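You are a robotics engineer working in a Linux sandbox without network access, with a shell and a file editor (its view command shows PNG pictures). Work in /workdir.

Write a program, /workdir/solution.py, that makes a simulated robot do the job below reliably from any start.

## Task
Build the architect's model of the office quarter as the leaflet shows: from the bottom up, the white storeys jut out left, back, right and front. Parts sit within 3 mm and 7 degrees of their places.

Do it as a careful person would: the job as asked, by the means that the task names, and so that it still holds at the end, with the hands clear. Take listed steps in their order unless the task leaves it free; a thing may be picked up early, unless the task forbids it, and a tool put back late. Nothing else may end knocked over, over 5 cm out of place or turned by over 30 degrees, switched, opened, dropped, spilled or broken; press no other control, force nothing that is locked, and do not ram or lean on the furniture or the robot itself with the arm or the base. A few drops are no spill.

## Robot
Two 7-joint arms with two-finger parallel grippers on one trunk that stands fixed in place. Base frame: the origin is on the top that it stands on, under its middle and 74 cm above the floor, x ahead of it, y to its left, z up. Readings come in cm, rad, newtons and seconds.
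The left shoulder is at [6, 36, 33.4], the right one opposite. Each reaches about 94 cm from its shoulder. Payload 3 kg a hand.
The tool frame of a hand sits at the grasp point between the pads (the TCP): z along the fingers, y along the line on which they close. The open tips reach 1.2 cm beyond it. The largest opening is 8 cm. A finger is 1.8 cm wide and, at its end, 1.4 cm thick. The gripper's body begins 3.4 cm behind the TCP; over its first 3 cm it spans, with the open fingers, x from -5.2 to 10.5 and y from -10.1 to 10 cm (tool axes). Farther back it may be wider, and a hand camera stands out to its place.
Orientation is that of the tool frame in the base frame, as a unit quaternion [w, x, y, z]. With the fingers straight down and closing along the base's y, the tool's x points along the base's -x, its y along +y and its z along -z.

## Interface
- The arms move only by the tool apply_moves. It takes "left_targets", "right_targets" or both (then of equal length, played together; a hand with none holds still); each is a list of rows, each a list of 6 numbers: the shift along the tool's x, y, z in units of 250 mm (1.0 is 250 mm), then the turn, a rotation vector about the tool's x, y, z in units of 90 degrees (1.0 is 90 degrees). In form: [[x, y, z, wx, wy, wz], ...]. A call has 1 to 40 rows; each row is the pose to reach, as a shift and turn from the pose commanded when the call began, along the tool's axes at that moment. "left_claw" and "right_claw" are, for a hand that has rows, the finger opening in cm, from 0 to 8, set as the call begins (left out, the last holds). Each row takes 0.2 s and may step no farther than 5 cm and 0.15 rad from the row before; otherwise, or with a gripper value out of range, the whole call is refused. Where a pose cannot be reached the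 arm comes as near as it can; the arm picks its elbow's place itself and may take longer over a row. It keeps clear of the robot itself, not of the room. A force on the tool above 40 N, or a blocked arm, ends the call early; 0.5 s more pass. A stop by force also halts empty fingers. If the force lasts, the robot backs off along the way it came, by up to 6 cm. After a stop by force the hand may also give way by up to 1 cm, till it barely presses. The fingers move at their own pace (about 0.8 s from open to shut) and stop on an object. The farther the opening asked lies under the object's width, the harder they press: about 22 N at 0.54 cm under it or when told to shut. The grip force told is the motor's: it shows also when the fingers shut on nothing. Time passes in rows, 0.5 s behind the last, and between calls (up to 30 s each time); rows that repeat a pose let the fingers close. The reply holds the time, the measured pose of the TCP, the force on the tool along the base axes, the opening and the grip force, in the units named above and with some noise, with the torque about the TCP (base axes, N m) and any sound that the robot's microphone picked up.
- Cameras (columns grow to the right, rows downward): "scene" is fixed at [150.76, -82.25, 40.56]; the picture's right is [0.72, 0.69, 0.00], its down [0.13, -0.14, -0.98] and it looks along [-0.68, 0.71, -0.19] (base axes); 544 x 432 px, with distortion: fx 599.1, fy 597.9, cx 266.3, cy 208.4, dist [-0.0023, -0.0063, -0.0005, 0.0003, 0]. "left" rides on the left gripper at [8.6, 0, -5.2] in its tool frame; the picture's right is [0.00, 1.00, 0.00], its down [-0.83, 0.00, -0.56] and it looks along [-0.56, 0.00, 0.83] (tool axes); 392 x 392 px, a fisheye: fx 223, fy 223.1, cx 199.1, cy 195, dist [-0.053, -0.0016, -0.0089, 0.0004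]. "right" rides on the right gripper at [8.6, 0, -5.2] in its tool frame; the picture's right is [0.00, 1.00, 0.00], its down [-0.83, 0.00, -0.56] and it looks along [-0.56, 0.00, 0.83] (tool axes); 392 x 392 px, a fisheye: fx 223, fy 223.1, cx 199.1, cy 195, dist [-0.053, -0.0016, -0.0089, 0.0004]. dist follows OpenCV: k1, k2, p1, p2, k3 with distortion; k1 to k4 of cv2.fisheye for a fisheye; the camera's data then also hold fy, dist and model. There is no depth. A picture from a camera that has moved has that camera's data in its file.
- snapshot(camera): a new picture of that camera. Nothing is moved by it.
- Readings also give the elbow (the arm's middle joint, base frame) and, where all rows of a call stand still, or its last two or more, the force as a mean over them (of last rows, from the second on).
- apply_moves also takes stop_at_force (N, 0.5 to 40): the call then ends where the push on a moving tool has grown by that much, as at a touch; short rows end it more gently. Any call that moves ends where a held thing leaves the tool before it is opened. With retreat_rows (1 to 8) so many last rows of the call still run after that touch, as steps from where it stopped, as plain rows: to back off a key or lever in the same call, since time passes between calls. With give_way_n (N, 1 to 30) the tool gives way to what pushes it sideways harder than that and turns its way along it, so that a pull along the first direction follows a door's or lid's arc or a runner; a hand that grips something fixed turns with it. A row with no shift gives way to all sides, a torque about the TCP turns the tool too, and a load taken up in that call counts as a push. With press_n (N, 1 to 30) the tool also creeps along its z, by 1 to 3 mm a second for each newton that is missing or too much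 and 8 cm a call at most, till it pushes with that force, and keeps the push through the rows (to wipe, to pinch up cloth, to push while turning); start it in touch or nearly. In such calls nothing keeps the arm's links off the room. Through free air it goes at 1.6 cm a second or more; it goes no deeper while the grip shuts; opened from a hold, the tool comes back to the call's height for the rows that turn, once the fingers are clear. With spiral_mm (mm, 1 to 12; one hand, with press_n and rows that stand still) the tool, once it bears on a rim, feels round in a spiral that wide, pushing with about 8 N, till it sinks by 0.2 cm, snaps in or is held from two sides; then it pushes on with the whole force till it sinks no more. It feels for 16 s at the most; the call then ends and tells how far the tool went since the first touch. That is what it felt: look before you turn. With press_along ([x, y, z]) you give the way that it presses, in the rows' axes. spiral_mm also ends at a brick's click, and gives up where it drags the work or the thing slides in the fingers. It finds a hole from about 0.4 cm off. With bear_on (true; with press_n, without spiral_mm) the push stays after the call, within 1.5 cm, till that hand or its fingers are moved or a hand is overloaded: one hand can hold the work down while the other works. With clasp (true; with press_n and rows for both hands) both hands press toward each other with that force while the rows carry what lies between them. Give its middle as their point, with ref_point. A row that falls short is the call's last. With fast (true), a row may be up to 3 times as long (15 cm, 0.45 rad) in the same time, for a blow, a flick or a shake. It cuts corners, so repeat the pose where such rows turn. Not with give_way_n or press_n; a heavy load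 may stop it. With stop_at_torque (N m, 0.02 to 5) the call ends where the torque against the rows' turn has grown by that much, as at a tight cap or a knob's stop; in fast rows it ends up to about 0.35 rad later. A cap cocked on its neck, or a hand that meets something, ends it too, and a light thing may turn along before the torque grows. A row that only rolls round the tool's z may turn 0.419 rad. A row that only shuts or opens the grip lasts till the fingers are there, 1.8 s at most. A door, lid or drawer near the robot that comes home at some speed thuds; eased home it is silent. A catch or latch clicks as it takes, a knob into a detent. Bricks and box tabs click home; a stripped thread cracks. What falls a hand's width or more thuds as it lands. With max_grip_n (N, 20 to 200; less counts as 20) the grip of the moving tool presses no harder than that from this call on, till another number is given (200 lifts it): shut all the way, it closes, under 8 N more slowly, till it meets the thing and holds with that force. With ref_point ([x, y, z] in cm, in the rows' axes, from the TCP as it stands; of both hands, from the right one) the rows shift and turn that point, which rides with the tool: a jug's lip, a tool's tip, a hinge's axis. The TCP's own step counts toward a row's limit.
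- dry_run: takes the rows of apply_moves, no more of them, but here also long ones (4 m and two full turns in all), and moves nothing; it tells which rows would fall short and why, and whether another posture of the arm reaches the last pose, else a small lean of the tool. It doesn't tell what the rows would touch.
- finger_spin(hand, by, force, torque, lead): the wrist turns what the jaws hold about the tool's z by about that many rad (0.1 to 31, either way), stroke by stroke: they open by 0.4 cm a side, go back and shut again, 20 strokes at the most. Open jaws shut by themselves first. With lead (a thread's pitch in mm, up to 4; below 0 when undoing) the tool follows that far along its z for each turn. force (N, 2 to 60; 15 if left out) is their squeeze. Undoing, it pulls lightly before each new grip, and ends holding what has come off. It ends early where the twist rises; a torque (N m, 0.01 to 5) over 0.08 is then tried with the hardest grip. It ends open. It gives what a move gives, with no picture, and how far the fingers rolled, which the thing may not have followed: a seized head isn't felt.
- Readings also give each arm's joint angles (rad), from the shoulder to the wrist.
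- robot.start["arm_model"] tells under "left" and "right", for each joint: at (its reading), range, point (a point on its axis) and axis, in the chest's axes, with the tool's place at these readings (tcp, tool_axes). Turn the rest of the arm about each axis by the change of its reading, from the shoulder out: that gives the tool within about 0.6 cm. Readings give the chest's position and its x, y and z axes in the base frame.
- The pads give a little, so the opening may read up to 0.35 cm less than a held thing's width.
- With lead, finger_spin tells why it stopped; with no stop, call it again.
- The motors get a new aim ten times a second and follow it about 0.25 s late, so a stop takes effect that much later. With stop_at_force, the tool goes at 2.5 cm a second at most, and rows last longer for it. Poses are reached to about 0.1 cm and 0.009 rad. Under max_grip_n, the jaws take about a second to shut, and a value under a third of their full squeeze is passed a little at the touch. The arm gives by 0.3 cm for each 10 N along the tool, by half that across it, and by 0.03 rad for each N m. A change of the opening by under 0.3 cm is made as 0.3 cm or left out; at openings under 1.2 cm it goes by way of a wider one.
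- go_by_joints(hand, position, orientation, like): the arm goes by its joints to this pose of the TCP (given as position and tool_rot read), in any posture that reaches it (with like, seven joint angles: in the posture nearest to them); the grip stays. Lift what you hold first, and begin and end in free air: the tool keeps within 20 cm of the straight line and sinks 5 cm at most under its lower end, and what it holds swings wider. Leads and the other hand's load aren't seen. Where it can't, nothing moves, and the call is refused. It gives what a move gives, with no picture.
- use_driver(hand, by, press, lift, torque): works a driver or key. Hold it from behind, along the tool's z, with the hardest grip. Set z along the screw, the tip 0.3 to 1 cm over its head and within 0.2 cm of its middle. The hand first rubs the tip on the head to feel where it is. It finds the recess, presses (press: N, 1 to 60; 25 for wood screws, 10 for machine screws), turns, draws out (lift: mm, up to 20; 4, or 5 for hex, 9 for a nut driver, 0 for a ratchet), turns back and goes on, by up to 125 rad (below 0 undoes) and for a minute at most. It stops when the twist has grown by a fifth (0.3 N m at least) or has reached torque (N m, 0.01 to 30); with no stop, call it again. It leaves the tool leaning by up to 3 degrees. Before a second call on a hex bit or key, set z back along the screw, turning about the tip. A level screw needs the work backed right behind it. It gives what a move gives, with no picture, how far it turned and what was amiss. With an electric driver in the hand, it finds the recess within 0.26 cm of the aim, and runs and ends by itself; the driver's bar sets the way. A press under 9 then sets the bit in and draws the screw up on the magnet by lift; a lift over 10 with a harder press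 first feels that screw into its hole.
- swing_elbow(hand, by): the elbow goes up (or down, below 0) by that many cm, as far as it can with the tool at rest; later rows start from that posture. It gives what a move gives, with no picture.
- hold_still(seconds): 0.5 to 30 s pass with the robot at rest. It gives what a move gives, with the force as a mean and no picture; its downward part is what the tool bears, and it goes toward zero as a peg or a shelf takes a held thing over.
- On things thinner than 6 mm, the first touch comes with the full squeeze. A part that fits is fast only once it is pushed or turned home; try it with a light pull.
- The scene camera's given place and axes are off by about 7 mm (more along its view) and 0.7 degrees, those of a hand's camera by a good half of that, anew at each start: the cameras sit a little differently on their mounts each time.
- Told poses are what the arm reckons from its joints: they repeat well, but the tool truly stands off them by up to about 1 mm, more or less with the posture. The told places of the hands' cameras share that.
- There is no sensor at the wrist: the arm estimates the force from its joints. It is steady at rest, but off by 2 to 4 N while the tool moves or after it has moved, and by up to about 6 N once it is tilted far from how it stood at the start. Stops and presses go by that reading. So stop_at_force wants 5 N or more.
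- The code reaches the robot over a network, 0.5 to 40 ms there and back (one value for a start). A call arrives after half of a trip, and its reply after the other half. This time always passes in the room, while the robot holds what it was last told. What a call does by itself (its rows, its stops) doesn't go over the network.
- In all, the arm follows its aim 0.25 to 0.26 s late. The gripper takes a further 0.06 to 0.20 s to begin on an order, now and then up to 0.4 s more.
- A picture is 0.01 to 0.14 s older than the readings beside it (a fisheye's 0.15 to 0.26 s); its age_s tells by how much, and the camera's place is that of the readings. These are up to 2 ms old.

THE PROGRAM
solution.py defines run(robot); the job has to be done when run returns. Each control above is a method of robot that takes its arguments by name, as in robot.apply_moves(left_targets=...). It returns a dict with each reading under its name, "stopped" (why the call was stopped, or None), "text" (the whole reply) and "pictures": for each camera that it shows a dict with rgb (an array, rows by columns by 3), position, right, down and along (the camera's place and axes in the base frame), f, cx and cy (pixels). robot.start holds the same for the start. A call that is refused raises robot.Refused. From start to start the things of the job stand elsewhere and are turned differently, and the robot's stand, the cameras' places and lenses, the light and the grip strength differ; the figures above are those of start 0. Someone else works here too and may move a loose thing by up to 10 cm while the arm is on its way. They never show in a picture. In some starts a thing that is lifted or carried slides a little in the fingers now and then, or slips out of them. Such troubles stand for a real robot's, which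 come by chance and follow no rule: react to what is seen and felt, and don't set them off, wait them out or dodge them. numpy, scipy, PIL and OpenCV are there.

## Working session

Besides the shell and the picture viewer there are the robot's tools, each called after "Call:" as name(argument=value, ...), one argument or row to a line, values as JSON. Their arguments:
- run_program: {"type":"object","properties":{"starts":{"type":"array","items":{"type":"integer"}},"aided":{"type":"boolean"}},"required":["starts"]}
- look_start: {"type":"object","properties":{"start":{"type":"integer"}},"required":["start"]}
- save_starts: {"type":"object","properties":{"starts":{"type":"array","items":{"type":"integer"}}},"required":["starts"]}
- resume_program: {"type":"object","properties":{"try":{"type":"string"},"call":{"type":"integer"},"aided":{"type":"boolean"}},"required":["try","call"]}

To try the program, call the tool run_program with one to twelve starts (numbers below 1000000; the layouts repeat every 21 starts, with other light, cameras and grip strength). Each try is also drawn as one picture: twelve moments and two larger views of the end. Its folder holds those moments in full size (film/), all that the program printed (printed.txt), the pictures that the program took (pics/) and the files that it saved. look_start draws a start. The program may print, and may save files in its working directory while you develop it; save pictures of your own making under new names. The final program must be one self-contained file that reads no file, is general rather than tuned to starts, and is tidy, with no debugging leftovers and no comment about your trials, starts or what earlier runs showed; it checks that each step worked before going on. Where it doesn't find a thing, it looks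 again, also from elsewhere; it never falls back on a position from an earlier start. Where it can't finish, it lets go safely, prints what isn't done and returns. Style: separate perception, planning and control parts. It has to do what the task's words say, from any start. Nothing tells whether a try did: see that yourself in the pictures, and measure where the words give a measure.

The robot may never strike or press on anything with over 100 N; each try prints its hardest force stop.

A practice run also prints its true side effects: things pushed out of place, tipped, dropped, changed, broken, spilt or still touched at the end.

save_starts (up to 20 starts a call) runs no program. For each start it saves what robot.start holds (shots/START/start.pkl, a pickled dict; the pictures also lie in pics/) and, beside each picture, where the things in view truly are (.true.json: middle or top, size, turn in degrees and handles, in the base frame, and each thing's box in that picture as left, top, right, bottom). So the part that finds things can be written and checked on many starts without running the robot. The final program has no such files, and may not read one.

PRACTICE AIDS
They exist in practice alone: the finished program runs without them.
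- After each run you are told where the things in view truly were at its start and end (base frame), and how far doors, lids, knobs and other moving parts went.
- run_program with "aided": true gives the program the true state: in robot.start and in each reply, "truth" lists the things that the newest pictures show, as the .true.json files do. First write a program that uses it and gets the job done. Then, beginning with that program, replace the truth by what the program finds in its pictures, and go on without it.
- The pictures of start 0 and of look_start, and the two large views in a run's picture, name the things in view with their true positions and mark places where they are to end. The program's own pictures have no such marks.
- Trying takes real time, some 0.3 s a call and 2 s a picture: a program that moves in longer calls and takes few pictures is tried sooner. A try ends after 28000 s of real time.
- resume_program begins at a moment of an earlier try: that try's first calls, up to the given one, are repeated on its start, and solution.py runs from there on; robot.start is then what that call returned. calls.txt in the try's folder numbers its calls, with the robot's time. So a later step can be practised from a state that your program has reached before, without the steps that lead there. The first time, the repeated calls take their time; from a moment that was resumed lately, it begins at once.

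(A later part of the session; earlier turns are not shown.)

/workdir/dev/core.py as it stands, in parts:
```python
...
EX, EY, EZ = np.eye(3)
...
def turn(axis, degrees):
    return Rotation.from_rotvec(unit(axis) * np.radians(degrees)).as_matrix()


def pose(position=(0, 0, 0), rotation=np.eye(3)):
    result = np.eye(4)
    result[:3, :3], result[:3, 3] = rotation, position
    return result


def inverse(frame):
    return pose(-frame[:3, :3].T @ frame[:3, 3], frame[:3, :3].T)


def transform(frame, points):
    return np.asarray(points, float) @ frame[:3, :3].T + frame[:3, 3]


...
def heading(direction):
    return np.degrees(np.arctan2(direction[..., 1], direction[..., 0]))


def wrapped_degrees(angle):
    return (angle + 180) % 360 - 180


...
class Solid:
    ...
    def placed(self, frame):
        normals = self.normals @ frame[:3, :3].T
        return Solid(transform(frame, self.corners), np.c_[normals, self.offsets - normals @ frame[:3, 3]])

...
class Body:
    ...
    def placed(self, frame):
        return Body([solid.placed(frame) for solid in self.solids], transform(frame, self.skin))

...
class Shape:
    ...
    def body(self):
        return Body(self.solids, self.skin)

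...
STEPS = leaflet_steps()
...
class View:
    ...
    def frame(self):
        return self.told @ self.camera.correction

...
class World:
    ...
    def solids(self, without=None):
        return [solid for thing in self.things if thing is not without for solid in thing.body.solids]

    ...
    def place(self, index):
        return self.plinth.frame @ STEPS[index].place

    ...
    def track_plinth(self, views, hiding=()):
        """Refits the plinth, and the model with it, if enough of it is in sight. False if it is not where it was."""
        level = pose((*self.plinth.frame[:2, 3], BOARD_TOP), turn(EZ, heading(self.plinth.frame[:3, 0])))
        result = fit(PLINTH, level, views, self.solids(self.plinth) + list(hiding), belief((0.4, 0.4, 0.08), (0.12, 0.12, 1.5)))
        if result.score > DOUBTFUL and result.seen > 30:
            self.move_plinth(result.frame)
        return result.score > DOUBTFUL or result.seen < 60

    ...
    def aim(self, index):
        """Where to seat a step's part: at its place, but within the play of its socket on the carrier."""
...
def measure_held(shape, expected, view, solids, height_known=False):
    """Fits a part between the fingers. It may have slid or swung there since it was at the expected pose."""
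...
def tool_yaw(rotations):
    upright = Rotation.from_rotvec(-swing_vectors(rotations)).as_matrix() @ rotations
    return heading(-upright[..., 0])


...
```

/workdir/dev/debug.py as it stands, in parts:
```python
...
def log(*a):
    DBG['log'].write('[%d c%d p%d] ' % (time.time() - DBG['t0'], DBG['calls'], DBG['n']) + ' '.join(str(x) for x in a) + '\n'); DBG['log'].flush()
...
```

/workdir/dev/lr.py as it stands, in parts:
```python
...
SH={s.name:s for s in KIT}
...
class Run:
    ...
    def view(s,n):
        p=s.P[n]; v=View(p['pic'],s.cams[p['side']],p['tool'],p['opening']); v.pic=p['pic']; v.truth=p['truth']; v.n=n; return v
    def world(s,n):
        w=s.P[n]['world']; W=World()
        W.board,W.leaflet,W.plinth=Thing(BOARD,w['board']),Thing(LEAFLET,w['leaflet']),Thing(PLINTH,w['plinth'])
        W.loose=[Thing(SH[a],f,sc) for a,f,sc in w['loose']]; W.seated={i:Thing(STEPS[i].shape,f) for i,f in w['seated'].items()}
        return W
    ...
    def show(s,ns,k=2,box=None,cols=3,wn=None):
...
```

```bash
cd /workdir/dev && cat > t_x.py <<'E'
from lr import *
import re
np.set_printoptions(precision=2,suppress=True,linewidth=200)
rows={0:[],3:[],10:[]}
for s in range(12):
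    r=Run(f'011_start{s}')
    seen=set()
    for n,p in enumerate(r.P[:-1]):
        if 'sight_seat' not in p['caller']: continue
        q=p['arms'][p['side']]; name=q['load'][0]
        idx={'wing floor':0,'round hall':3,'lobby block':10}.get(name)
        if idx is None or idx in p['world']['seated'] or idx in seen: continue
        seen.add(idx)
        T={t['name']:t for t in p['truth']}
        if s==0 and idx==0: print(p['truth'][:3]); print(T.keys())
        nx=r.P[n+1]
        pl=[t for t in p['truth'] if 'plinth' in t['name'] or 'base' in t['name']]
        W=r.world(n); v=r.view(n)
        sh=SH[name]
        res=measure_held(sh,q['tool']@inverse(q['load'][1]),v,W.solids(),False)
        W.track_plinth([v],sh.body.placed(res.frame).solids)
        c=transform(res.frame,sh.centre); t=min([t for t in p['truth'] if name in t['name']],key=lambda t:np.linalg.norm(c-t['centre']))
        eh=c-t['centre']
        if not pl: print('no plinth'); continue
        F=pose((*pl[0]['centre'][:2],0.9),turn(EZ,pl[0]['yaw']))
        d=wrapped_degrees(heading(W.plinth.frame[:3,0])-pl[0]['yaw']); k=round(d/90)*90
        F=F@pose(rotation=turn(EZ,k))
        ep=W.aim(idx)[:3,3]-(F@STEPS[idx].place)[:3,3]
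        # where it finally is
        last=[t for pp in r.P[n+2:] for t in pp['truth'] if name in t['name'] and np.linalg.norm((np.array(t['centre'])-W.aim(idx)[:3,3])[:2])<.6]
        fin=transform(inverse(F),np.array(last[0]['centre']))[:2]-STEPS[idx].place[:2,3] if last else None
        R=F[:3,:3]
        rows[idx].append((s,p['side'][0],'yaw %4.0f'%tool_yaw(q['tool'][:3,:3]),'held',(eh@R),'site',(ep@R),'dyaw %.2f'%(d-k),'err',((ep-eh)@R)[:2],'tool',((ep-eh)@q['tool'][:3,:3])[:2],'fin',fin))
for k,v in rows.items():
    print(STEPS[k].name)
    for x in v: print(*x)
E
OMP_NUM_THREADS=1 python3 t_x.py
```

```text
[{'name': 'site plinth', 'centre': [49.0, 12.8, 2.2], 'size': [24.0, 19.0, 2.5], 'yaw': 90.0, 'tilt': 0, 'foot_top_z': [0.9, 3.4]}, {'name': 'lobby block', 'centre': [65.9, -5.8, 2.4], 'size': [5.6, 5.6, 2.9], 'yaw': 25.0, 'tilt': 0, 'foot_top_z': [0.9, 3.8]}, {'name': 'jutting storey', 'centre': [65.5, -18.4, 2.5], 'size': [7.6, 5.0, 3.1], 'yaw': 90.0, 'tilt': 0, 'foot_top_z': [0.9, 4.0]}]
dict_keys(['site plinth', 'lobby block', 'jutting storey', 'roof garden', 'tower top', 'spire', 'wing floor', 'solar roof', 'round hall', 'dome', 'footbridge', 'model tree'])
lower wing floor
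0 l yaw  -90 held [ 0.02 -0.01  0.04] site [-0.04 -0.06  0.08] dyaw 0.01 err [-0.06 -0.05] tool [-0.06  0.05] fin [-0.  0.]
1 l yaw  -90 held [ 0.05 -0.    0.01] site [ 0.01 -0.08  0.05] dyaw -0.14 err [-0.04 -0.07] tool [-0.04  0.07] fin [-0.  0.]
2 l yaw  -89 held [-0.11  0.   -0.09] site [-0.13 -0.03  0.03] dyaw -0.04 err [-0.02 -0.03] tool [-0.02  0.03] fin [-0.09 -0.02]
3 l yaw  -89 held [0.05 0.   0.07] site [-0.04  0.06  0.06] dyaw 0.41 err [-0.09  0.05] tool [-0.09 -0.05] fin [-0.1  0. ]
4 l yaw  -92 held [ 0.04 -0.02  0.  ] site [ 0.04 -0.17  0.08] dyaw -0.52 err [-0.   -0.15] tool [0.   0.15] fin [-0.   -0.08]
5 l yaw  -91 held [0.05 0.02 0.09] site [-0.05  0.01  0.11] dyaw 0.38 err [-0.09 -0.01] tool [-0.09  0.01] fin [-0.    0.02]
6 l yaw  -90 held [ 0.03 -0.1  -0.07] site [-0.06 -0.14 -0.  ] dyaw -0.15 err [-0.09 -0.04] tool [-0.09  0.04] fin [-0.  0.]
7 l yaw  -90 held [ 0.09 -0.04  0.06] site [ 0.01 -0.07  0.1 ] dyaw 0.09 err [-0.09 -0.04] tool [-0.09  0.04] fin [-0.1 -0.1]
8 l yaw  -89 held [-0.02 -0.03  0.11] site [-0.03 -0.09  0.08] dyaw -0.33 err [-0.01 -0.06] tool [-0.01  0.06] fin [ 0.   -0.12]
9 l yaw  -92 held [0.03 0.04 0.01] site [ 0.02 -0.08  0.05] dyaw -0.31 err [-0.01 -0.13] tool [-0.01  0.13] fin [-0.   -0.06]
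10 l yaw   -3 held [-0.01  0.02 -0.07] site [-0.01 -0.1   0.01] dyaw -0.10 err [ 0.   -0.12] tool [-0.   -0.12] fin [ 0.1  -0.13]
11 l yaw  -90 held [ 0.    0.04 -0.06] site [ 0.   -0.01  0.02] dyaw -0.12 err [ 0.   -0.05] tool [0.   0.05] fin [-0.  0.]
round hall
0 l yaw  -15 held [-0.04  0.04  0.08] site [-0.06 -0.03  0.01] dyaw -0.04 err [-0.03 -0.07] tool [-0.07 -0.01] fin [0. 0.]
1 l yaw  -16 held [ 0.07 -0.03  0.09] site [ 0.04 -0.01  0.02] dyaw -0.18 err [-0.03  0.02] tool [ 0.01 -0.03] fin [0. 0.]
2 l yaw  -14 held [-0.15 -0.    0.02] site [-0.15 -0.02 -0.02] dyaw -0.08 err [ 0.   -0.02] tool [-0.02  0.01] fin [ 0.   -0.04]
3 l yaw  -14 held [-0.05  0.05  0.06] site [-0.01  0.09  0.07] dyaw 0.29 err [0.04 0.04] tool [0.05 0.03] fin [0. 0.]
4 l yaw  -16 held [ 0.04 -0.02  0.04] site [ 0.02 -0.04  0.03] dyaw -0.56 err [-0.01 -0.02] tool [-0.02 -0.01] fin [-0.1   0.03]
5 l yaw  -15 held [-0.03 -0.01  0.14] site [0.02 0.04 0.1 ] dyaw 0.33 err [0.05 0.05] tool [0.06 0.04] fin [-0.    0.04]
6 l yaw  -15 held [ 0.03 -0.05  0.  ] site [-0.01 -0.12 -0.04] dyaw -0.25 err [-0.03 -0.07] tool [-0.08 -0.01] fin [ 0.  -0.1]
7 l yaw  -15 held [-0.01  0.06  0.11] site [-0.01 -0.    0.09] dyaw -0.03 err [ 0.   -0.06] tool [-0.06  0.02] fin [0. 0.]
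8 l yaw  -14 held [-0.02 -0.02  0.15] site [-0.   -0.02  0.1 ] dyaw -0.32 err [ 0.02 -0.01] tool [-0.    0.02] fin [ 0.   -0.04]
9 l yaw  -17 held [0.02 0.03 0.07] site [-0.04 -0.04  0.04] dyaw -0.38 err [-0.06 -0.07] tool [-0.09 -0.04] fin [-0.1  -0.13]
10 l yaw  -48 held [-0.07 -0.01  0.04] site [-0.03 -0.06  0.01] dyaw -0.13 err [ 0.04 -0.06] tool [-0.07 -0.01] fin [ 0.  -0.1]
11 l yaw  -15 held [ 0.01  0.04 -0.02] site [ 0.01  0.02 -0.02] dyaw -0.22 err [ 0.01 -0.01] tool [-0.01  0.01] fin [0. 0.]
lobby block
0 r yaw   90 held [-0.06  0.03  0.01] site [-0.   -0.01  0.02] dyaw -0.06 err [ 0.06 -0.04] tool [-0.06 -0.04] fin [-0. -0.]
1 r yaw   90 held [-0.05  0.09  0.06] site [0.01 0.04 0.04] dyaw -0.23 err [ 0.07 -0.04] tool [-0.07 -0.04] fin [-0. -0.]
2 r yaw   92 held [ 0.08  0.04 -0.05] site [ 0.1   0.01 -0.01] dyaw -0.28 err [ 0.02 -0.04] tool [-0.02 -0.04] fin [0.22 0.  ]
4 r yaw   88 held [ 0.01  0.02 -0.  ] site [0.03 0.03 0.05] dyaw -0.71 err [0.02 0.02] tool [-0.02  0.02] fin [0.04 0.1 ]
6 r yaw   90 held [-0.01  0.03 -0.06] site [ 0.01 -0.01 -0.01] dyaw -0.34 err [ 0.02 -0.04] tool [-0.02 -0.04] fin [-0.  -0.1]
7 r yaw   90 held [ 0.01 -0.02  0.1 ] site [ 0.04 -0.04  0.1 ] dyaw 0.01 err [ 0.04 -0.02] tool [-0.04 -0.02] fin [ 0.1 -0.1]
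8 r yaw   91 held [-0.03  0.18 -0.02] site [0.05 0.1  0.02] dyaw -0.42 err [ 0.08 -0.09] tool [-0.08 -0.09] fin [0.16 0.  ]
9 r yaw   87 held [ 0.04 -0.    0.1 ] site [ 0.02 -0.03  0.07] dyaw -0.07 err [-0.01 -0.03] tool [ 0.01 -0.03] fin [ 0.01 -0.01]
10 r yaw   -3 held [ 0.05  0.05 -0.04] site [ 0.07 -0.05 -0.02] dyaw -0.16 err [ 0.02 -0.1 ] tool [-0.02 -0.1 ] fin [ 0.12 -0.2 ]
11 r yaw   90 held [ 0.02  0.09 -0.09] site [-0.    0.02 -0.04] dyaw -0.15 err [-0.02 -0.07] tool [ 0.02 -0.07] fin [-0.  -0.1]
```

```bash
cd /workdir; cat dev/build.sh; tail -40 dev/exp1.py; ls dev/*.py dev/exp* /workdir; cat dev/edit.py
```

```text
#!/bin/bash
# build.sh        -> dev/core.py + solution.py with debug hooks ; build.sh final -> clean solution.py
cd /workdir; cat src/[1-6]_*.py > dev/core.py
if [ "$1" = final ]; then cp dev/core.py solution.py; else cat dev/core.py dev/debug.py > solution.py; fi
            arm = left
            def st(n): log(n, arm.tool[:3, 3], arm.joints, np.array(R.last['left_elbow']), R.last['time_s'], R.last['stopped'])
            goto(right, down((50, -42, 30), 0)); goto(arm, down((50, 42, 30), 0)); st('park')
            goto(arm, down((49, 12, 20), -170)); st('plinth')
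            D.read(R.swing_elbow(hand='left', by=20)); st('swung'); log(R.last['text'][:300])
            goto(arm, down((70, 45, 20), 0)); st('far')
            D.read(R.swing_elbow(hand='left', by=20)); st('swung')
            goto(arm, down((45, 15, 20), -90)); st('near')
            q = np.roll(Rotation.from_matrix(arm.tool[:3, :3]).as_quat(), 1)
            like = arm.postures(arm.tool[None])[0][0]; log('like', like)
            D.read(R.go_by_joints(hand='left', position=arm.tool[:3, 3].tolist(), orientation=q.tolist(), like=like.tolist())); st('byjoints'); log(R.last['text'][:300])
            g = down((65, 40, 22), 60); like = arm.postures(g[None])[0][0]; log('like', like)
            D.read(R.go_by_joints(hand='left', position=g[:3, 3].tolist(), orientation=np.roll(Rotation.from_matrix(g[:3, :3]).as_quat(), 1).tolist(), like=like.tolist())); st('byjoints far'); log(R.last['text'][:300])
            rng = np.random.default_rng(0)
            for k in range(5):
                g = down((50 + 8 * rng.normal(), 20 + 5 * rng.normal(), 18), 60 * rng.normal())
                D.travel(arm, leg(arm.tool, g)); e = [arm.tool[:3, 3] - g[:3, 3]]
                for dz in (-0.9, -0.2, 0, 0, -0.5):
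                    g = raised(g, dz); D.glide(arm, g, 0.3); e.append(arm.tool[:3, 3] - g[:3, 3])
                log('err', *e)
            for k in range(3):
                D.read(R.hold_still(seconds=0.5)); log('still', arm.tool[:3, 3])
        else:
            t = tr('tree'); c = np.array(t['centre']); log(t); arm = right if c[1] < 12 else left
            goto(arm, down((c[0] - 3, c[1], 16), 0)); TT = snap(arm, 'look'); t = tr('tree', TT); c = np.array(t['centre']); log(t)
            v = D.picture(arm); vs = [v]
            for dx, dy in ((4, 4), (4, -4), (-6, 0)):
                goto(arm, down((c[0] + dx, c[1] + dy, 14), 0), z=14); vs.append(D.picture(arm))
            log('views'); sol = [Solid.box((30, -30, 0), (69.5, 50, 0.9))]
            for kind, ang, w, at, setback in (('end', 90, 5.0, 2.5, 0.2), ('oblique', 35, 2.45, 3.5, 0.2), ('top', 0, 2.15, 3.45, 1.3)):
                r = examine(TREE, c, vs, sol); ax = r.frame[:3, 2]; log(kind, r.score, r.frame[:3, 3], ax)
                p = transform(r.frame, (0, 0, at)); yaw = wrapped_degrees(2 * (heading(ax) + ang)) / 2
                goto(arm, down(p + (0, 0, 3), yaw), w + 1.0, z=9); D.feel(arm, down(p + (0, 0, 0.33 + setback), yaw), 0.4)
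                ok = D.close_on(arm, w); log('closed', ok, arm.opening, arm.squeeze); g = arm.tool
                D.glide(arm, raised(g, 4), 0.6); log('lifted', arm.opening, tr('tree', snap(arm, kind + '_held')))
                D.feel(arm, raised(g, -0.1), 0.3); D.release(arm, w + 1.0); D.glide(arm, raised(g, 8)); c = np.array(tr('tree', snap(arm, kind + '_left'))['centre']); log('left', c)
                vs = [D.picture(arm)]; goto(arm, down((c[0] - 2, c[1] + 4, 12), 0), z=12); vs.append(D.picture(arm))
    except Exception:
        log(traceback.format_exc())
    log('end')
dev/base.py
dev/core.py
dev/data.py
dev/debug.py
dev/edit.py
dev/exp1.py
dev/exp1.py
dev/fake.py
dev/lr.py
dev/sv.py
dev/t_cal.py
dev/t_drift.py
dev/t_find.py
dev/t_lay.py
dev/t_m.py
dev/t_or.py
dev/t_parts.py
dev/t_pl.py
dev/t_plan.py
dev/t_roof.py
dev/t_s10.py
dev/t_show.py
dev/t_state.py
dev/t_x.py
dev/touch.py
dev/vis.py

/workdir:
dev
layouts.txt
pics
runs
shots
solution.py
src
start0
K='/workdir/src/2_kit.py'; P='/workdir/src/4_planning.py'; J='/workdir/src/6_job.py'; V='/workdir/src/3_perception.py'; C='/workdir/src/5_control.py'; G='/workdir/src/1_geometry.py'; D='/workdir/dev/debug.py'
def sub(p,old,new,n=1):
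    s=open(p).read(); assert s.count(old)>=1,(p,old); open(p,'w').write(s.replace(old,new) if n==0 else s.replace(old,new,n))
def between(p,a,b,new):
    s=open(p).read(); i=s.index(a); j=s.index(b,i) if b else len(s); open(p,'w').write(s[:i]+new+s[j:])
```

```bash
cd /workdir && grep -A22 "step 10 lobby" runs/011_start7/log.txt | cut -c1-190; grep -n "" runs/011_start7/calls.txt | sed -n '1,3p'
```

```text
[2280 c368 p101] ==== step 10 lobby block
[2283 c368 p101] PLAN lobby block cost 1.4 seats True 2.2s
      pick right c0.8 tcp [65.32 -7.19  2.35] lean 0 yaw 5 w5.6 o7.4 hold [ 0.   -0.    1.43]
      drop right c0.6 tcp [45.5   6.84  4.16] lean 0 yaw 90 w5.6 o7.4 hold [ 0.   -0.    1.43]
[2297 c370 p102]   track lobby block score 0.54 (was 0.60) seen 89 moved [-0.03  0.01  0.02  0.15 -0.07  0.01] truth d [-0.02  0.02 -0.02] tilt 0/0.2 dyaw -0.0
[2297 c370 p102]   track storey score 0.38 (was 0.57) seen 169 moved [-0.04 -0.    0.02 -0.16 -0.   -0.04] truth d [-0.02 -0.   -0.01] tilt 0/0.2 dyaw 0.0
[2297 c370 p102]   track storey score 0.80 (was 0.55) seen 66 moved [-0.   -0.02  0.02  0.24  0.05  0.36] truth d [-0.03  0.01  0.02] tilt 0/0.2 dyaw 0.1
[2297 c370 p102]   track spire score 0.41 (was 0.42) seen 33 moved [-0.04 -0.03 -0.   -0.05  0.08 -0.32] truth d [-0.01  0.05  0.06] tilt 104/104.8 dyaw -0.0
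[2305 c372 p102]   feel False left to go [ 0.02 -0.01 -0.04] F [-0.6  0.7  0.7] 
[2313 c373 p102]   closed True 5.6 23.9
[2341 c376 p103]   held lobby block score 0.45 moved(tool) [-0.03  0.03 -0.06] [0.12 0.13 0.16] truth d [0.02 0.01 0.1 ] tilt 0/0.2 dyaw -0.3
[2341 c376 p103]   plinth True 0.53 seen 136 [49.04 12.84  1.  ] lean 0.0 yaw 90.0
[2355 c378 p103]    stopped: stopped in row 9 (right hand): the force on the tool changed ..  as was asked; the commanded pose now lies on the row's line, as far along as the tool got
[2355 c378 p103]   feel True left to go [-0.03 -0.06 -0.84] F [-0.9  0.9  0.6] load [45.57  6.91  3.34] lean 0.2 yaw 0.2
[2355 c378 p103]   lower 0.70 
[2361 c380 p104]   held lobby block score 0.33 moved(tool) [0.12 0.01 0.  ] [ 0.18 -0.97  0.1 ] truth d [-0.02 -0.13  0.22] tilt 0/1.0 dyaw 0.1
[2361 c380 p104]   plinth True 0.55 seen 133 [49.02 12.85  0.98] lean 0.0 yaw 90.0
[2374 c382 p104]    stopped: stopped in row 6 (right hand): the force on the tool changed ..  as was asked; the commanded pose now lies on the row's line, as far along as the tool got
[2374 c382 p104]   feel True left to go [-0.02  0.03 -1.01] F [-1.1 -0.4  0.9] load [45.54  6.81  3.49] lean 0.3 yaw 0.1
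[2374 c382 p104]   lower 0.70 
[2381 c384 p105]   held lobby block score 0.37 moved(tool) [0.   0.01 0.  ] [0.26 0.2  0.47] truth d [-0.08 -0.08  0.21] tilt 1/0.7 dyaw -0.4
[2382 c384 p105]   plinth True 0.54 seen 131 [49.03 12.85  0.99] lean 0.0 yaw 90.0
[2396 c386 p105]    stopped: stopped in row 6 (right hand): the force on the tool changed ..  as was asked; the commanded pose now lies on the row's line, as far along as the tool got
1:1 1.8 s apply_moves
2:2 2.7 s apply_moves
3:3 6.7 s apply_moves
```

```bash
cd /workdir && cat > dev/seg.sh <<'E'
#!/bin/bash
# seg.sh RUN FROMCALL TOCALL : compact log segment
awk -v a=$2 -v b=$3 '/^\[[0-9]+ c/{c=substr($2,2)+0} c>=a && c<=b' /workdir/runs/$1/log.txt | grep -v "stopped: stopped in row.*force on the tool ch" | grep -vE "${4:-zzzz}" | sed -E 's/^\[[0-9]+ /[/; s/ +/ /g; s/-?0\. /0 /g' | cut -c1-${5:-170}
E
chmod +x dev/seg.sh; dev/seg.sh 011_start0 255 310 "  track"
```

```text
[c258 p82] feel False left to go [-0.02 -0.01 -0.02] F [0.9 0.3 0.8] 
[c261 p83] feel False left to go [0.01 0 0.02] F [1.1 0.4 0.9] 
[c262 p83] closed True 2.21 19.3
[c265 p84] held tree score 0.57 moved(tool) [ 0.51 0 -0.18] [-0.06 3.4 -0.16] truth far
[c265 p84] plinth True 0.59 seen 220 [49.01 12.77 0.89] lean 0.0 yaw 89.9
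[c267 p84] feel True left to go [-0.01 -0.01 -1.8 ] F [ 1.3 -3.3 0 ] load [52.41 2.77 3.1 ] lean 0.1 yaw -135.2
[c267 p84] lower 1.50 
[c269 p85] held tree score 0.56 moved(tool) [ 0.02 0 -0.01] [0.04 0.21 0 ] truth far
[c269 p85] plinth True 0.59 seen 220 [48.99 12.78 0.91] lean 0.0 yaw 89.9
[c271 p85] feel True left to go [-0.02 -0.06 -1.78] F [ 0.1 -4.2 0.7] load [52.39 2.84 3.1 ] lean 0.1 yaw -135.0
[c272 p85] stopped: stopped in row 2 (left hand): it sank and bears again, or is .. ank and bears again, or is held from two sides; the commanded pose is now the measured
[c272 p85] lower 0.02 spiral
[c273 p86] plinth True 0.60 seen 208 [48.97 12.76 0.9 ] lean 0.0 yaw 89.9
[c273 p86] held tree score 0.42 moved(tool) [0.13 0 0.2 ] [ 0.09 -7.28 0.12] truth far
[c273 p86] stands_home False [0.91 7.45]
[c275 p87] held tree score 0.42 moved(tool) [0 0.01 0 ] [ 0.18 -0.15 0.34] truth far
[c275 p87] plinth True 0.56 seen 215 [49. 12.77 0.89] lean 0.0 yaw 89.9
[c275 p87] TROUBLE the tree 3 cannot be seated as it is held None
[c275 p87] PLAN tree cost 6.1 seats False 0.0s
 pick left c0.0 tcp [51.93 2.97 6.5 ] lean 56 yaw -135 w2.3 oNone hold [ 1.01 -0.01 3.17]
 drop left c6.1 tcp [52.31 37.48 3.06] lean 26 yaw -120 w2.3 o4.1 hold [ 1.01 -0.01 3.17]
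[c277 p88] held tree score 0.28 moved(tool) [-0.02 0 0 ] [0 0.12 0.06] truth far
[c279 p88] feel True left to go [ 0.01 0 -0.29] F [-2.5 1. 4.3] load [50.73 34.73 2.03] lean 89.9 yaw -152.9
[c282 p89] ==== step 8 tree 3
[c282 p89] PLAN tree cost 9.9 seats True 2.1s
 pick left c2.1 tcp [50.71 34.71 2.37] lean 0 yaw 60 w0.5 o2.3 hold [-0.33 0 0.95]
 drop right c0.9 tcp [52.37 2.77 5.78] lean 0 yaw 30 w2.3 o4.1 hold [0 0 4.18] 
 meet left c2.1 tcp [ 53.49 -12. 15. ] lean 48 yaw -82 w0.5 o2.3 hold [-0.33 0 0.95] 
 meet right c0.9 tcp [ 54.19 -14.52 16.93] lean 48 yaw 82 w2.3 o4.1 hold [0 0 4.18]
[c287 p90] feel False left to go [-0.01 -0.01 0 ] F [0.2 0.3 1.9] 
[c290 p91] feel False left to go [0.02 0.05 0 ] F [-0.2 1.2 1. ] 
[c291 p91] closed True 0.48 21.8
[c294 p92] held tree score 0.32 moved(tool) [-0.01 0 -0.01] [0.04 0.36 0.16] truth far
[c296 p93] offered [-0.04 -0.02 -0.02 0.02 0.02 -0.01] truth far
[c298 p93] feel False left to go [-0.01 -0.01 0.03] F [ 0.7 -1.5 2.1] 
[c299 p94] offered [-0.05 -0.06 -0.05 0.1 0.29 0.25] truth far
[c301 p94] feel False left to go [-0.01 0 0.02] F [ 1.2 -1.6 1.9] 
[c302 p94] closed True 2.16 19.3
[c306 p94] elbow left [-0.17 -0.27 -0.02 2.45 0.01 0.96 -1.76]
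[c308 p95] held tree score 0.41 moved(tool) [0.01 0.02 0 ] [ 0.09 -0.41 -0.02] truth far
[c308 p95] plinth True 0.64 seen 213 [49.01 12.84 0.91] lean 0.0 yaw 90.0
[c310 p95] feel True left to go [-0.03 -0.01 -0.37] F [ 1. -0.4 1.8] load [52.42 2.84 1.69] lean 0.1 yaw 30.0
[c310 p95] lower 0.07 
```

```bash
cd /workdir && dev/seg.sh 011_start0 250 256 "  track" | head; for s in 0 1 2 3 4 5 6 7 8 9 10 11; do grep -A2 "PLAN tree.*seats True" runs/011_start$s/log.txt | grep -E "pick|drop" | paste - - | awk -v s=$s '{print s,$0}' | sed -E 's/ +/ /g; s/tcp \[[^]]*\]//g; s/\t//' ; done | grep -v "w0.5 o" | awk '!seen[$0]++' | cut -c1-170 | head -50
```

```text
[c250 p80] plinth True 0.52 seen 122 [49.01 12.78 0.94] lean 0.0 yaw 90.0
[c250 p80] held tree score 0.31 moved(tool) [ 0.01 0 -0.01] [0.44 0.29 0.04] truth far
[c250 p80] stands_home True [0.05 0.57]
[c253 p81] plinth True 0.63 seen 179 [49. 12.77 0.91] lean 0.0 yaw 90.0
[c253 p81] confirm tree 2 True [0.05 1.25]
[c253 p81] ==== step 8 tree 3
[c253 p81] PLAN tree cost 10.6 seats True 3.9s
 pick left c4.3 tcp [62.35 10.77 2.77] lean 28 yaw 167 w2.3 o4.1 hold [0.63 0 3.82]
 drop left c6.3 tcp [51.96 2.33 5.42] lean 60 yaw -135 w2.3 o4.1 hold [0.63 0 3.82]
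0 pick right c0.4  lean 0 yaw 15 w2.3 o4.1 hold [-0. 0. 3.78] drop right c0.9  lean 0 yaw 165 w2.3 o4.1 hold [-0. 0. 3.78]
0 pick left c0.7  lean 0 yaw -24 w2.3 o4.1 hold [-0. 0. 3.78] drop left c0.6  lean 0 yaw -30 w2.3 o4.1 hold [-0. 0. 3.78]
0 pick left c0.8  lean 1 yaw -24 w2.3 o4.1 hold [-0. 0. 3.78] drop left c0.6  lean 0 yaw -30 w2.3 o4.1 hold [-0. 0. 3.78]
0 pick left c4.3  lean 28 yaw 167 w2.3 o4.1 hold [0.63 0. 3.82] drop left c6.3  lean 60 yaw -135 w2.3 o4.1 hold [0.63 0. 3.82]
1 pick left c0.7  lean 0 yaw -11 w2.3 o4.1 hold [-0. 0. 3.78] drop left c0.9  lean 0 yaw -165 w2.3 o4.1 hold [-0. 0. 3.78]
2 pick left c0.6  lean 2 yaw -33 w2.3 o4.1 hold [-0. 0. 3.78] drop left c0.6  lean 0 yaw -29 w2.3 o4.1 hold [-0. 0. 3.78]
3 pick left c0.5  lean 0 yaw -29 w2.3 o4.1 hold [-0. 0. 3.78] drop left c0.5  lean 0 yaw -30 w2.3 o4.1 hold [-0. 0. 3.78]
4 pick left c3.7  lean 31 yaw 172 w2.3 o4.1 hold [0.63 0. 3.82] drop left c6.4  lean 60 yaw -137 w2.3 o4.1 hold [0.63 0. 3.82]
4 pick left c2.9  lean 30 yaw -60 w2.3 o4.1 hold [0.63 0. 3.82] drop left c6.4  lean 60 yaw -137 w2.3 o4.1 hold [0.63 0. 3.82]
5 pick left c0.7  lean 1 yaw -31 w2.3 o4.1 hold [-0. 0. 3.78] drop left c0.9  lean 0 yaw -166 w2.3 o4.1 hold [-0. 0. 3.78]
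5 pick left c3.1  lean 29 yaw -176 w2.3 o4.1 hold [0.63 0. 3.82] drop left c6.4  lean 60 yaw -136 w2.3 o4.1 hold [0.63 0. 3.82]
5 pick left c5.1  lean 29 yaw -176 w2.3 o4.1 hold [0.63 0. 3.82] drop left c6.4  lean 60 yaw -136 w2.3 o4.1 hold [0.63 0. 3.82]
5 pick left c7.1  lean 29 yaw -176 w2.3 o4.1 hold [0.63 0. 3.82] drop left c6.4  lean 60 yaw -136 w2.3 o4.1 hold [0.63 0. 3.82]
5 pick left c9.1  lean 29 yaw -176 w2.3 o4.1 hold [0.63 0. 3.82] drop left c6.3  lean 60 yaw -136 w2.3 o4.1 hold [0.63 0. 3.82]
6 pick left c0.7  lean 0 yaw -9 w2.3 o4.1 hold [-0. 0. 3.78] drop left c0.9  lean 0 yaw -165 w2.3 o4.1 hold [-0. 0. 3.78]
6 pick left c0.8  lean 0 yaw -20 w2.3 o4.1 hold [-0. 0. 3.78] drop left c0.6  lean 0 yaw -30 w2.3 o4.1 hold [-0. 0. 3.78]
7 pick left c1.6  lean 17 yaw -53 w2.3 o4.1 hold [0.09 0. 3.77] drop left c1.4  lean 15 yaw -45 w2.3 o4.1 hold [0.09 0. 3.77]
8 pick left c1.2  lean 14 yaw -107 w2.3 o4.1 hold [0.09 0. 3.77] drop left c1.3  lean 15 yaw -14 w2.3 o4.1 hold [0.09 0. 3.77]
9 pick left c0.8  lean 0 yaw -30 w2.3 o4.1 hold [-0. 0. 3.78] drop left c0.7  lean 0 yaw -167 w2.3 o4.1 hold [-0. 0. 3.78]
9 pick right c0.5  lean 0 yaw 42 w2.3 o4.1 hold [-0. 0. 3.78] drop right c0.5  lean 0 yaw 28 w2.3 o4.1 hold [-0. 0. 3.78]
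10 pick left c0.7  lean 0 yaw -32 w2.3 o4.1 hold [-0. 0. 3.78] drop left c1.7  lean 0 yaw 72 w2.3 o4.1 hold [-0. 0. 3.78]
11 pick left c0.7  lean 0 yaw -11 w2.3 o4.1 hold [-0. 0. 3.78] drop left c0.9  lean 0 yaw -165 w2.3 o4.1 hold [-0. 0. 3.78]
```

```bash
cd /workdir/dev && cat > t_x.py <<'E'
from lr import *
r=Run('011_start0')
r.show([81,82,83,85],k=2,cols=2)
E
OMP_NUM_THREADS=1 python3 t_x.py
```

```text
(no output)
```

View /tmp/a.png

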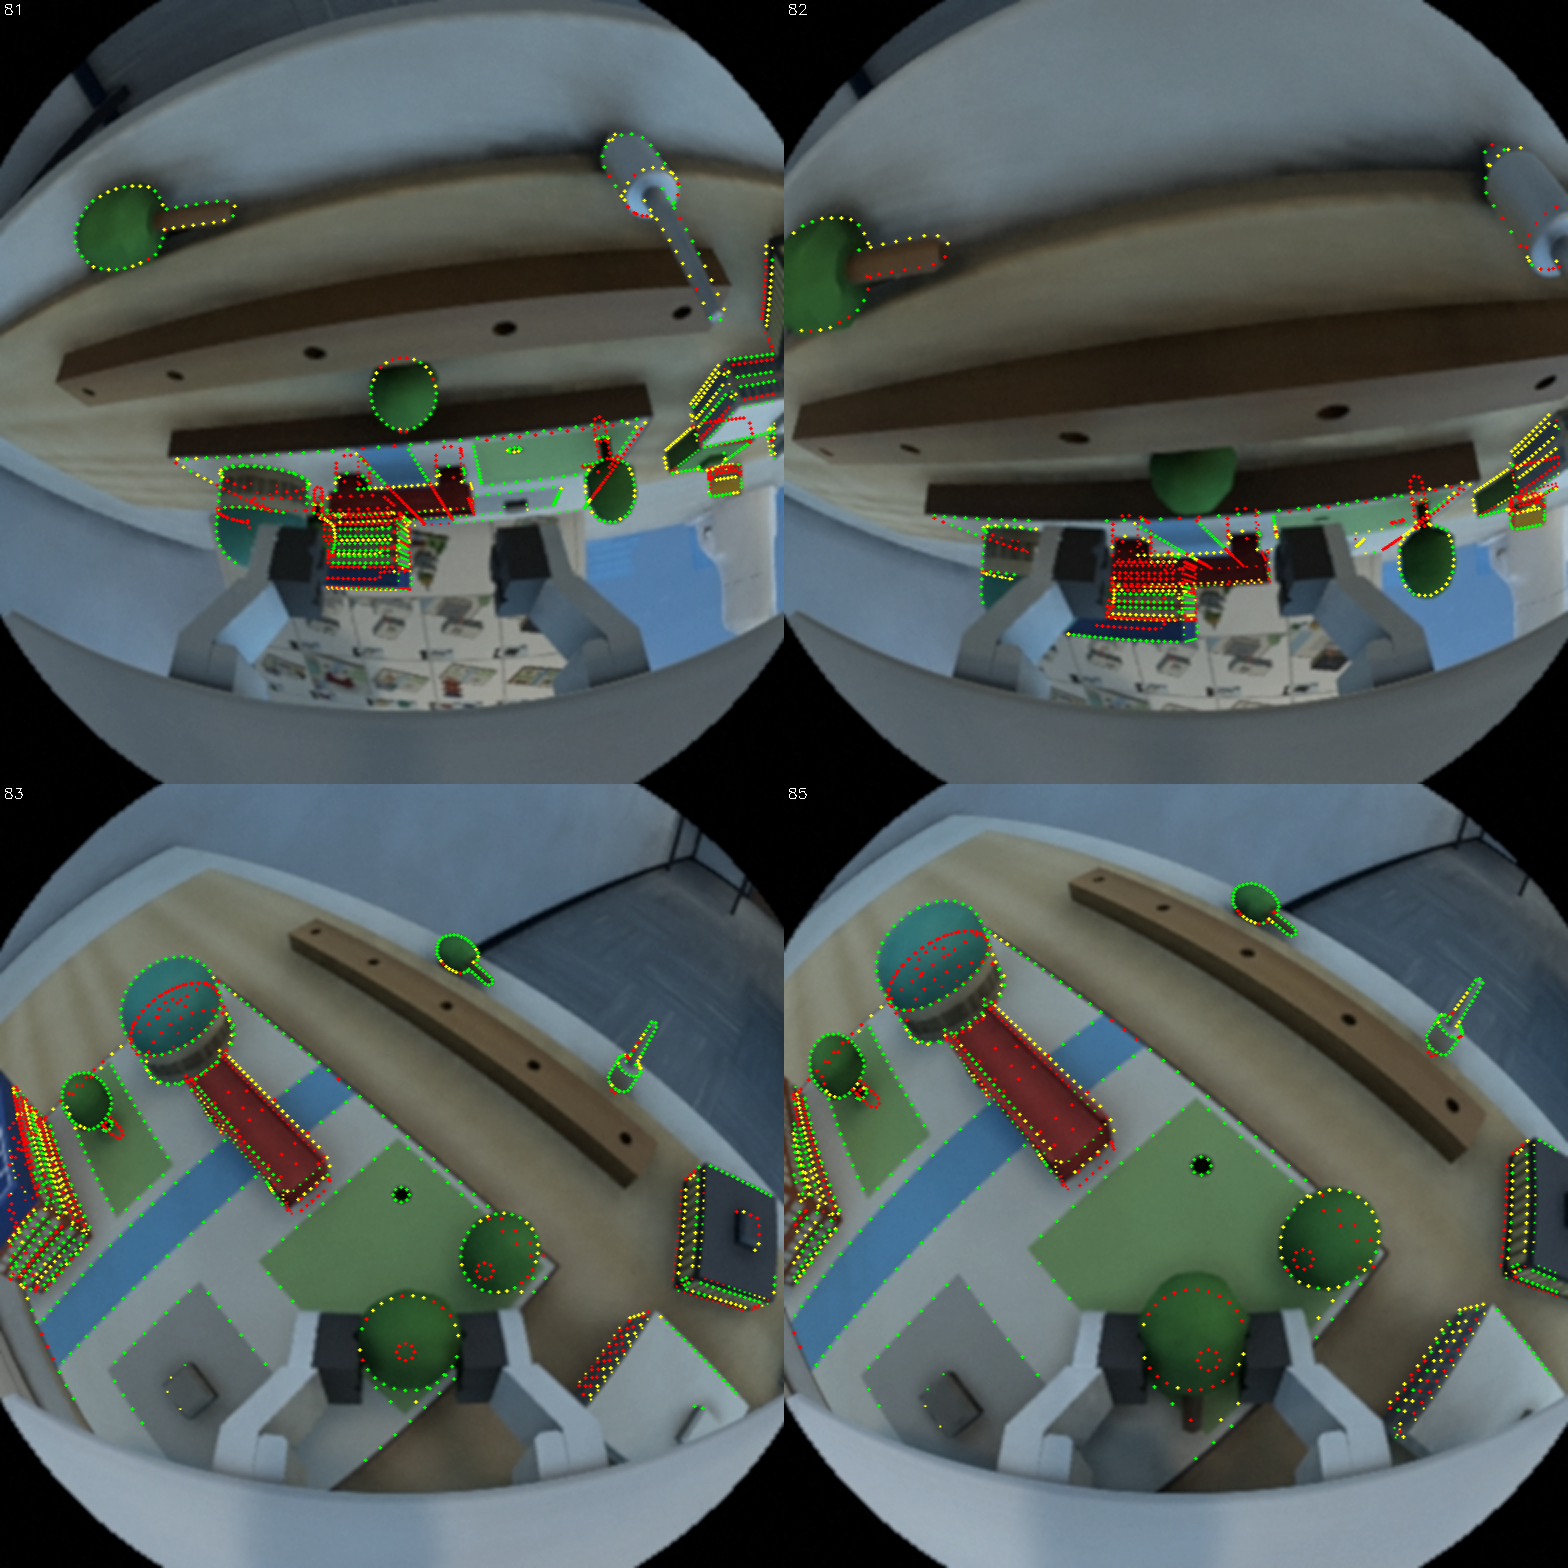

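```bash
cd /workdir && for s in 0 1 2 3 4 5 6 7 8 9 10 11; do grep -A2 "PLAN .*seats True" runs/011_start$s/log.txt | grep -E "PLAN|drop" | paste - - | awk -v s=$s '{print s,$0}' | sed -E 's/\[[0-9]+ c[0-9]+ p[0-9]+\]//; s/ +/ /g; s/tcp \[[^]]*\]//g; s/\t//; s/seats True//' ; done | grep -vE " lean [0-9] " | grep -v "PLAN tree" | cut -c1-170 | head -30; echo; tail -32 runs/011_start5/log.txt | cut -c1-150 | head -8; grep -n "TROUBLE" runs/011_start5/log.txt | head -8 | cut -c1-150
```

```text
0 PLAN tower top cost 3.1  4.5s drop left c1.1  lean 15 yaw 0 w3.4 o5.2 hold [0. 1.39 1.91]
1 PLAN footbridge cost 3.5  0.8s drop left c1.1  lean 15 yaw -90 w2.0 o3.8 hold [1.39 0. 2.82]
2 PLAN footbridge cost 3.8  0.8s drop left c1.2  lean 15 yaw -89 w2.0 o3.8 hold [-0.09 0. 2.82]
2 PLAN tower top cost 4.5  4.2s drop right c2.4  lean 30 yaw 2 w3.4 o5.2 hold [0.56 0. 2.18]
3 PLAN footbridge cost 4.3  3.9s drop left c1.2  lean 15 yaw -90 w2.0 o3.8 hold [-0.09 0. 2.82]
4 PLAN solar roof cost 3.7  1.4s drop left c2.0  lean 15 yaw -92 w4.4 o6.2 hold [-0.29 0. 1.84]
4 PLAN footbridge cost 7.5  3.2s drop left c2.4  lean 30 yaw -91 w2.0 o3.8 hold [-2.24 0. 2.93]
5 PLAN footbridge cost 3.4  1.4s drop left c1.2  lean 15 yaw -91 w2.0 o3.8 hold [-0.09 0. 2.82]
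5 PLAN lobby block cost 2.9  7.7s drop left c1.0  lean 15 yaw -91 w5.6 o7.4 hold [1.01 0. 1.81]
5 PLAN lobby block cost 3.3  8.3s drop right c1.2  lean 15 yaw 89 w5.6 o7.4 hold [-1.01 0. 1.81]
5 PLAN lobby block cost 3.4  8.5s drop right c1.5  lean 15 yaw 89 w5.6 o7.4 hold [ 0. -1.01 1.81]
5 PLAN lobby block cost 4.0  8.1s drop left c1.3  lean 15 yaw 179 w5.6 o7.4 hold [0. 0.29 2.19]
5 PLAN lobby block cost 4.5  14.0s drop left c1.1  lean 15 yaw -1 w5.6 o7.4 hold [-1.49 0. 2.19]
5 PLAN lobby block cost 4.7  13.5s drop right c1.4  lean 15 yaw 179 w5.6 o7.4 hold [ 0. -1.49 2.19]
5 PLAN lobby block cost 4.7  15.4s drop right c1.2  lean 15 yaw -1 w5.6 o7.4 hold [1.49 0. 2.19]
5 PLAN lobby block cost 4.9  13.4s drop left c1.0  lean 15 yaw -91 w5.6 o7.4 hold [ 0. -1.01 1.81]
6 PLAN wing floor cost 2.9  1.8s drop left c1.5  lean 15 yaw -90 w4.4 o6.2 hold [-0.19 0. 1.71]
6 PLAN footbridge cost 3.4  1.7s drop left c1.2  lean 15 yaw -90 w2.0 o3.8 hold [-0.09 0. 2.82]
7 PLAN footbridge cost 3.3  1.0s drop left c1.2  lean 15 yaw -90 w2.0 o3.8 hold [-0.09 0. 2.82]
7 PLAN spire cost 16.6  4.4s drop left c13.3  lean 90 yaw -105 w1.4 o3.2 hold [0.78 0. 2.1 ]
8 PLAN wing floor cost 5.3  5.3s drop left c2.4  lean 15 yaw -89 w4.4 o6.2 hold [-2.59 0. 1.71]
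8 PLAN wing floor cost 6.1  2.4s drop left c2.6  lean 15 yaw -89 w4.4 o6.2 hold [1.49 0. 2.09]
8 PLAN solar roof cost 5.1  2.3s drop left c2.8  lean 15 yaw -89 w4.4 o6.2 hold [-0.29 0. 1.84]
9 PLAN footbridge cost 3.4  1.3s drop left c1.3  lean 15 yaw -92 w2.0 o3.8 hold [-0.09 0. 2.82]
9 PLAN storey cost 3.1  7.6s drop right c1.3  lean 15 yaw 87 w5.0 o6.8 hold [1.21 0. 1.52]
9 PLAN tower top cost 5.9  5.6s drop right c2.3  lean 30 yaw -3 w3.4 o5.2 hold [1.56 0. 1.83]
10 PLAN footbridge cost 4.3  2.4s drop left c2.2  lean 15 yaw 177 w2.0 o3.8 hold [-0.09 0. 2.82]
10 PLAN storey cost 3.0  2.6s drop right c1.2  lean 15 yaw 87 w5.0 o6.8 hold [1.11 0. 1.91]
10 PLAN tower top cost 2.3  8.5s drop left c1.0  lean 15 yaw -3 w3.4 o5.2 hold [ 0. -0.19 1.91]
10 PLAN spire cost 11.5  3.8s drop left c9.5  lean 75 yaw -48 w1.4 o3.2 hold [0.75 0. 2.3 ]

[2836 c245 p79]   plinth True 0.00 seen 0 [48.39 12.08  0.97] lean 0.0 yaw 89.4
[2836 c245 p79]   track tree score 0.00 (was 0.56) seen 0 moved [0. 0. 0. 0. 0. 0.] truth far
[2836 c245 p79]   confirm tree 1 False [0.03 0.19]
[2836 c245 p79] INSPECT tree 1
[2841 c245 p79] route right None 4.2s [ 49.99 -43.99  30.39]
[2845 c245 p79] route right None 4.2s [ 49.99 -43.99  30.39]
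[2848 c245 p79] route right None 3.4s [ 49.99 -43.99  30.39]
[2853 c245 p79] route right None 4.1s [ 49.99 -43.99  30.39]
223:[1751 c245 p79] TROUBLE the right hand has no clear way back None
229:[1760 c245 p79] TROUBLE the right hand has no clear way back None
237:[1770 c245 p79] TROUBLE the right hand has no clear way back None
245:[1781 c245 p79] TROUBLE the right hand has no clear way back None
251:[1790 c245 p79] TROUBLE the right hand has no clear way back None
259:[1800 c245 p79] TROUBLE the right hand has no clear way back None
267:[1812 c245 p79] TROUBLE the right hand has no clear way back None
275:[1822 c245 p79] TROUBLE the right hand has no clear way back None
```

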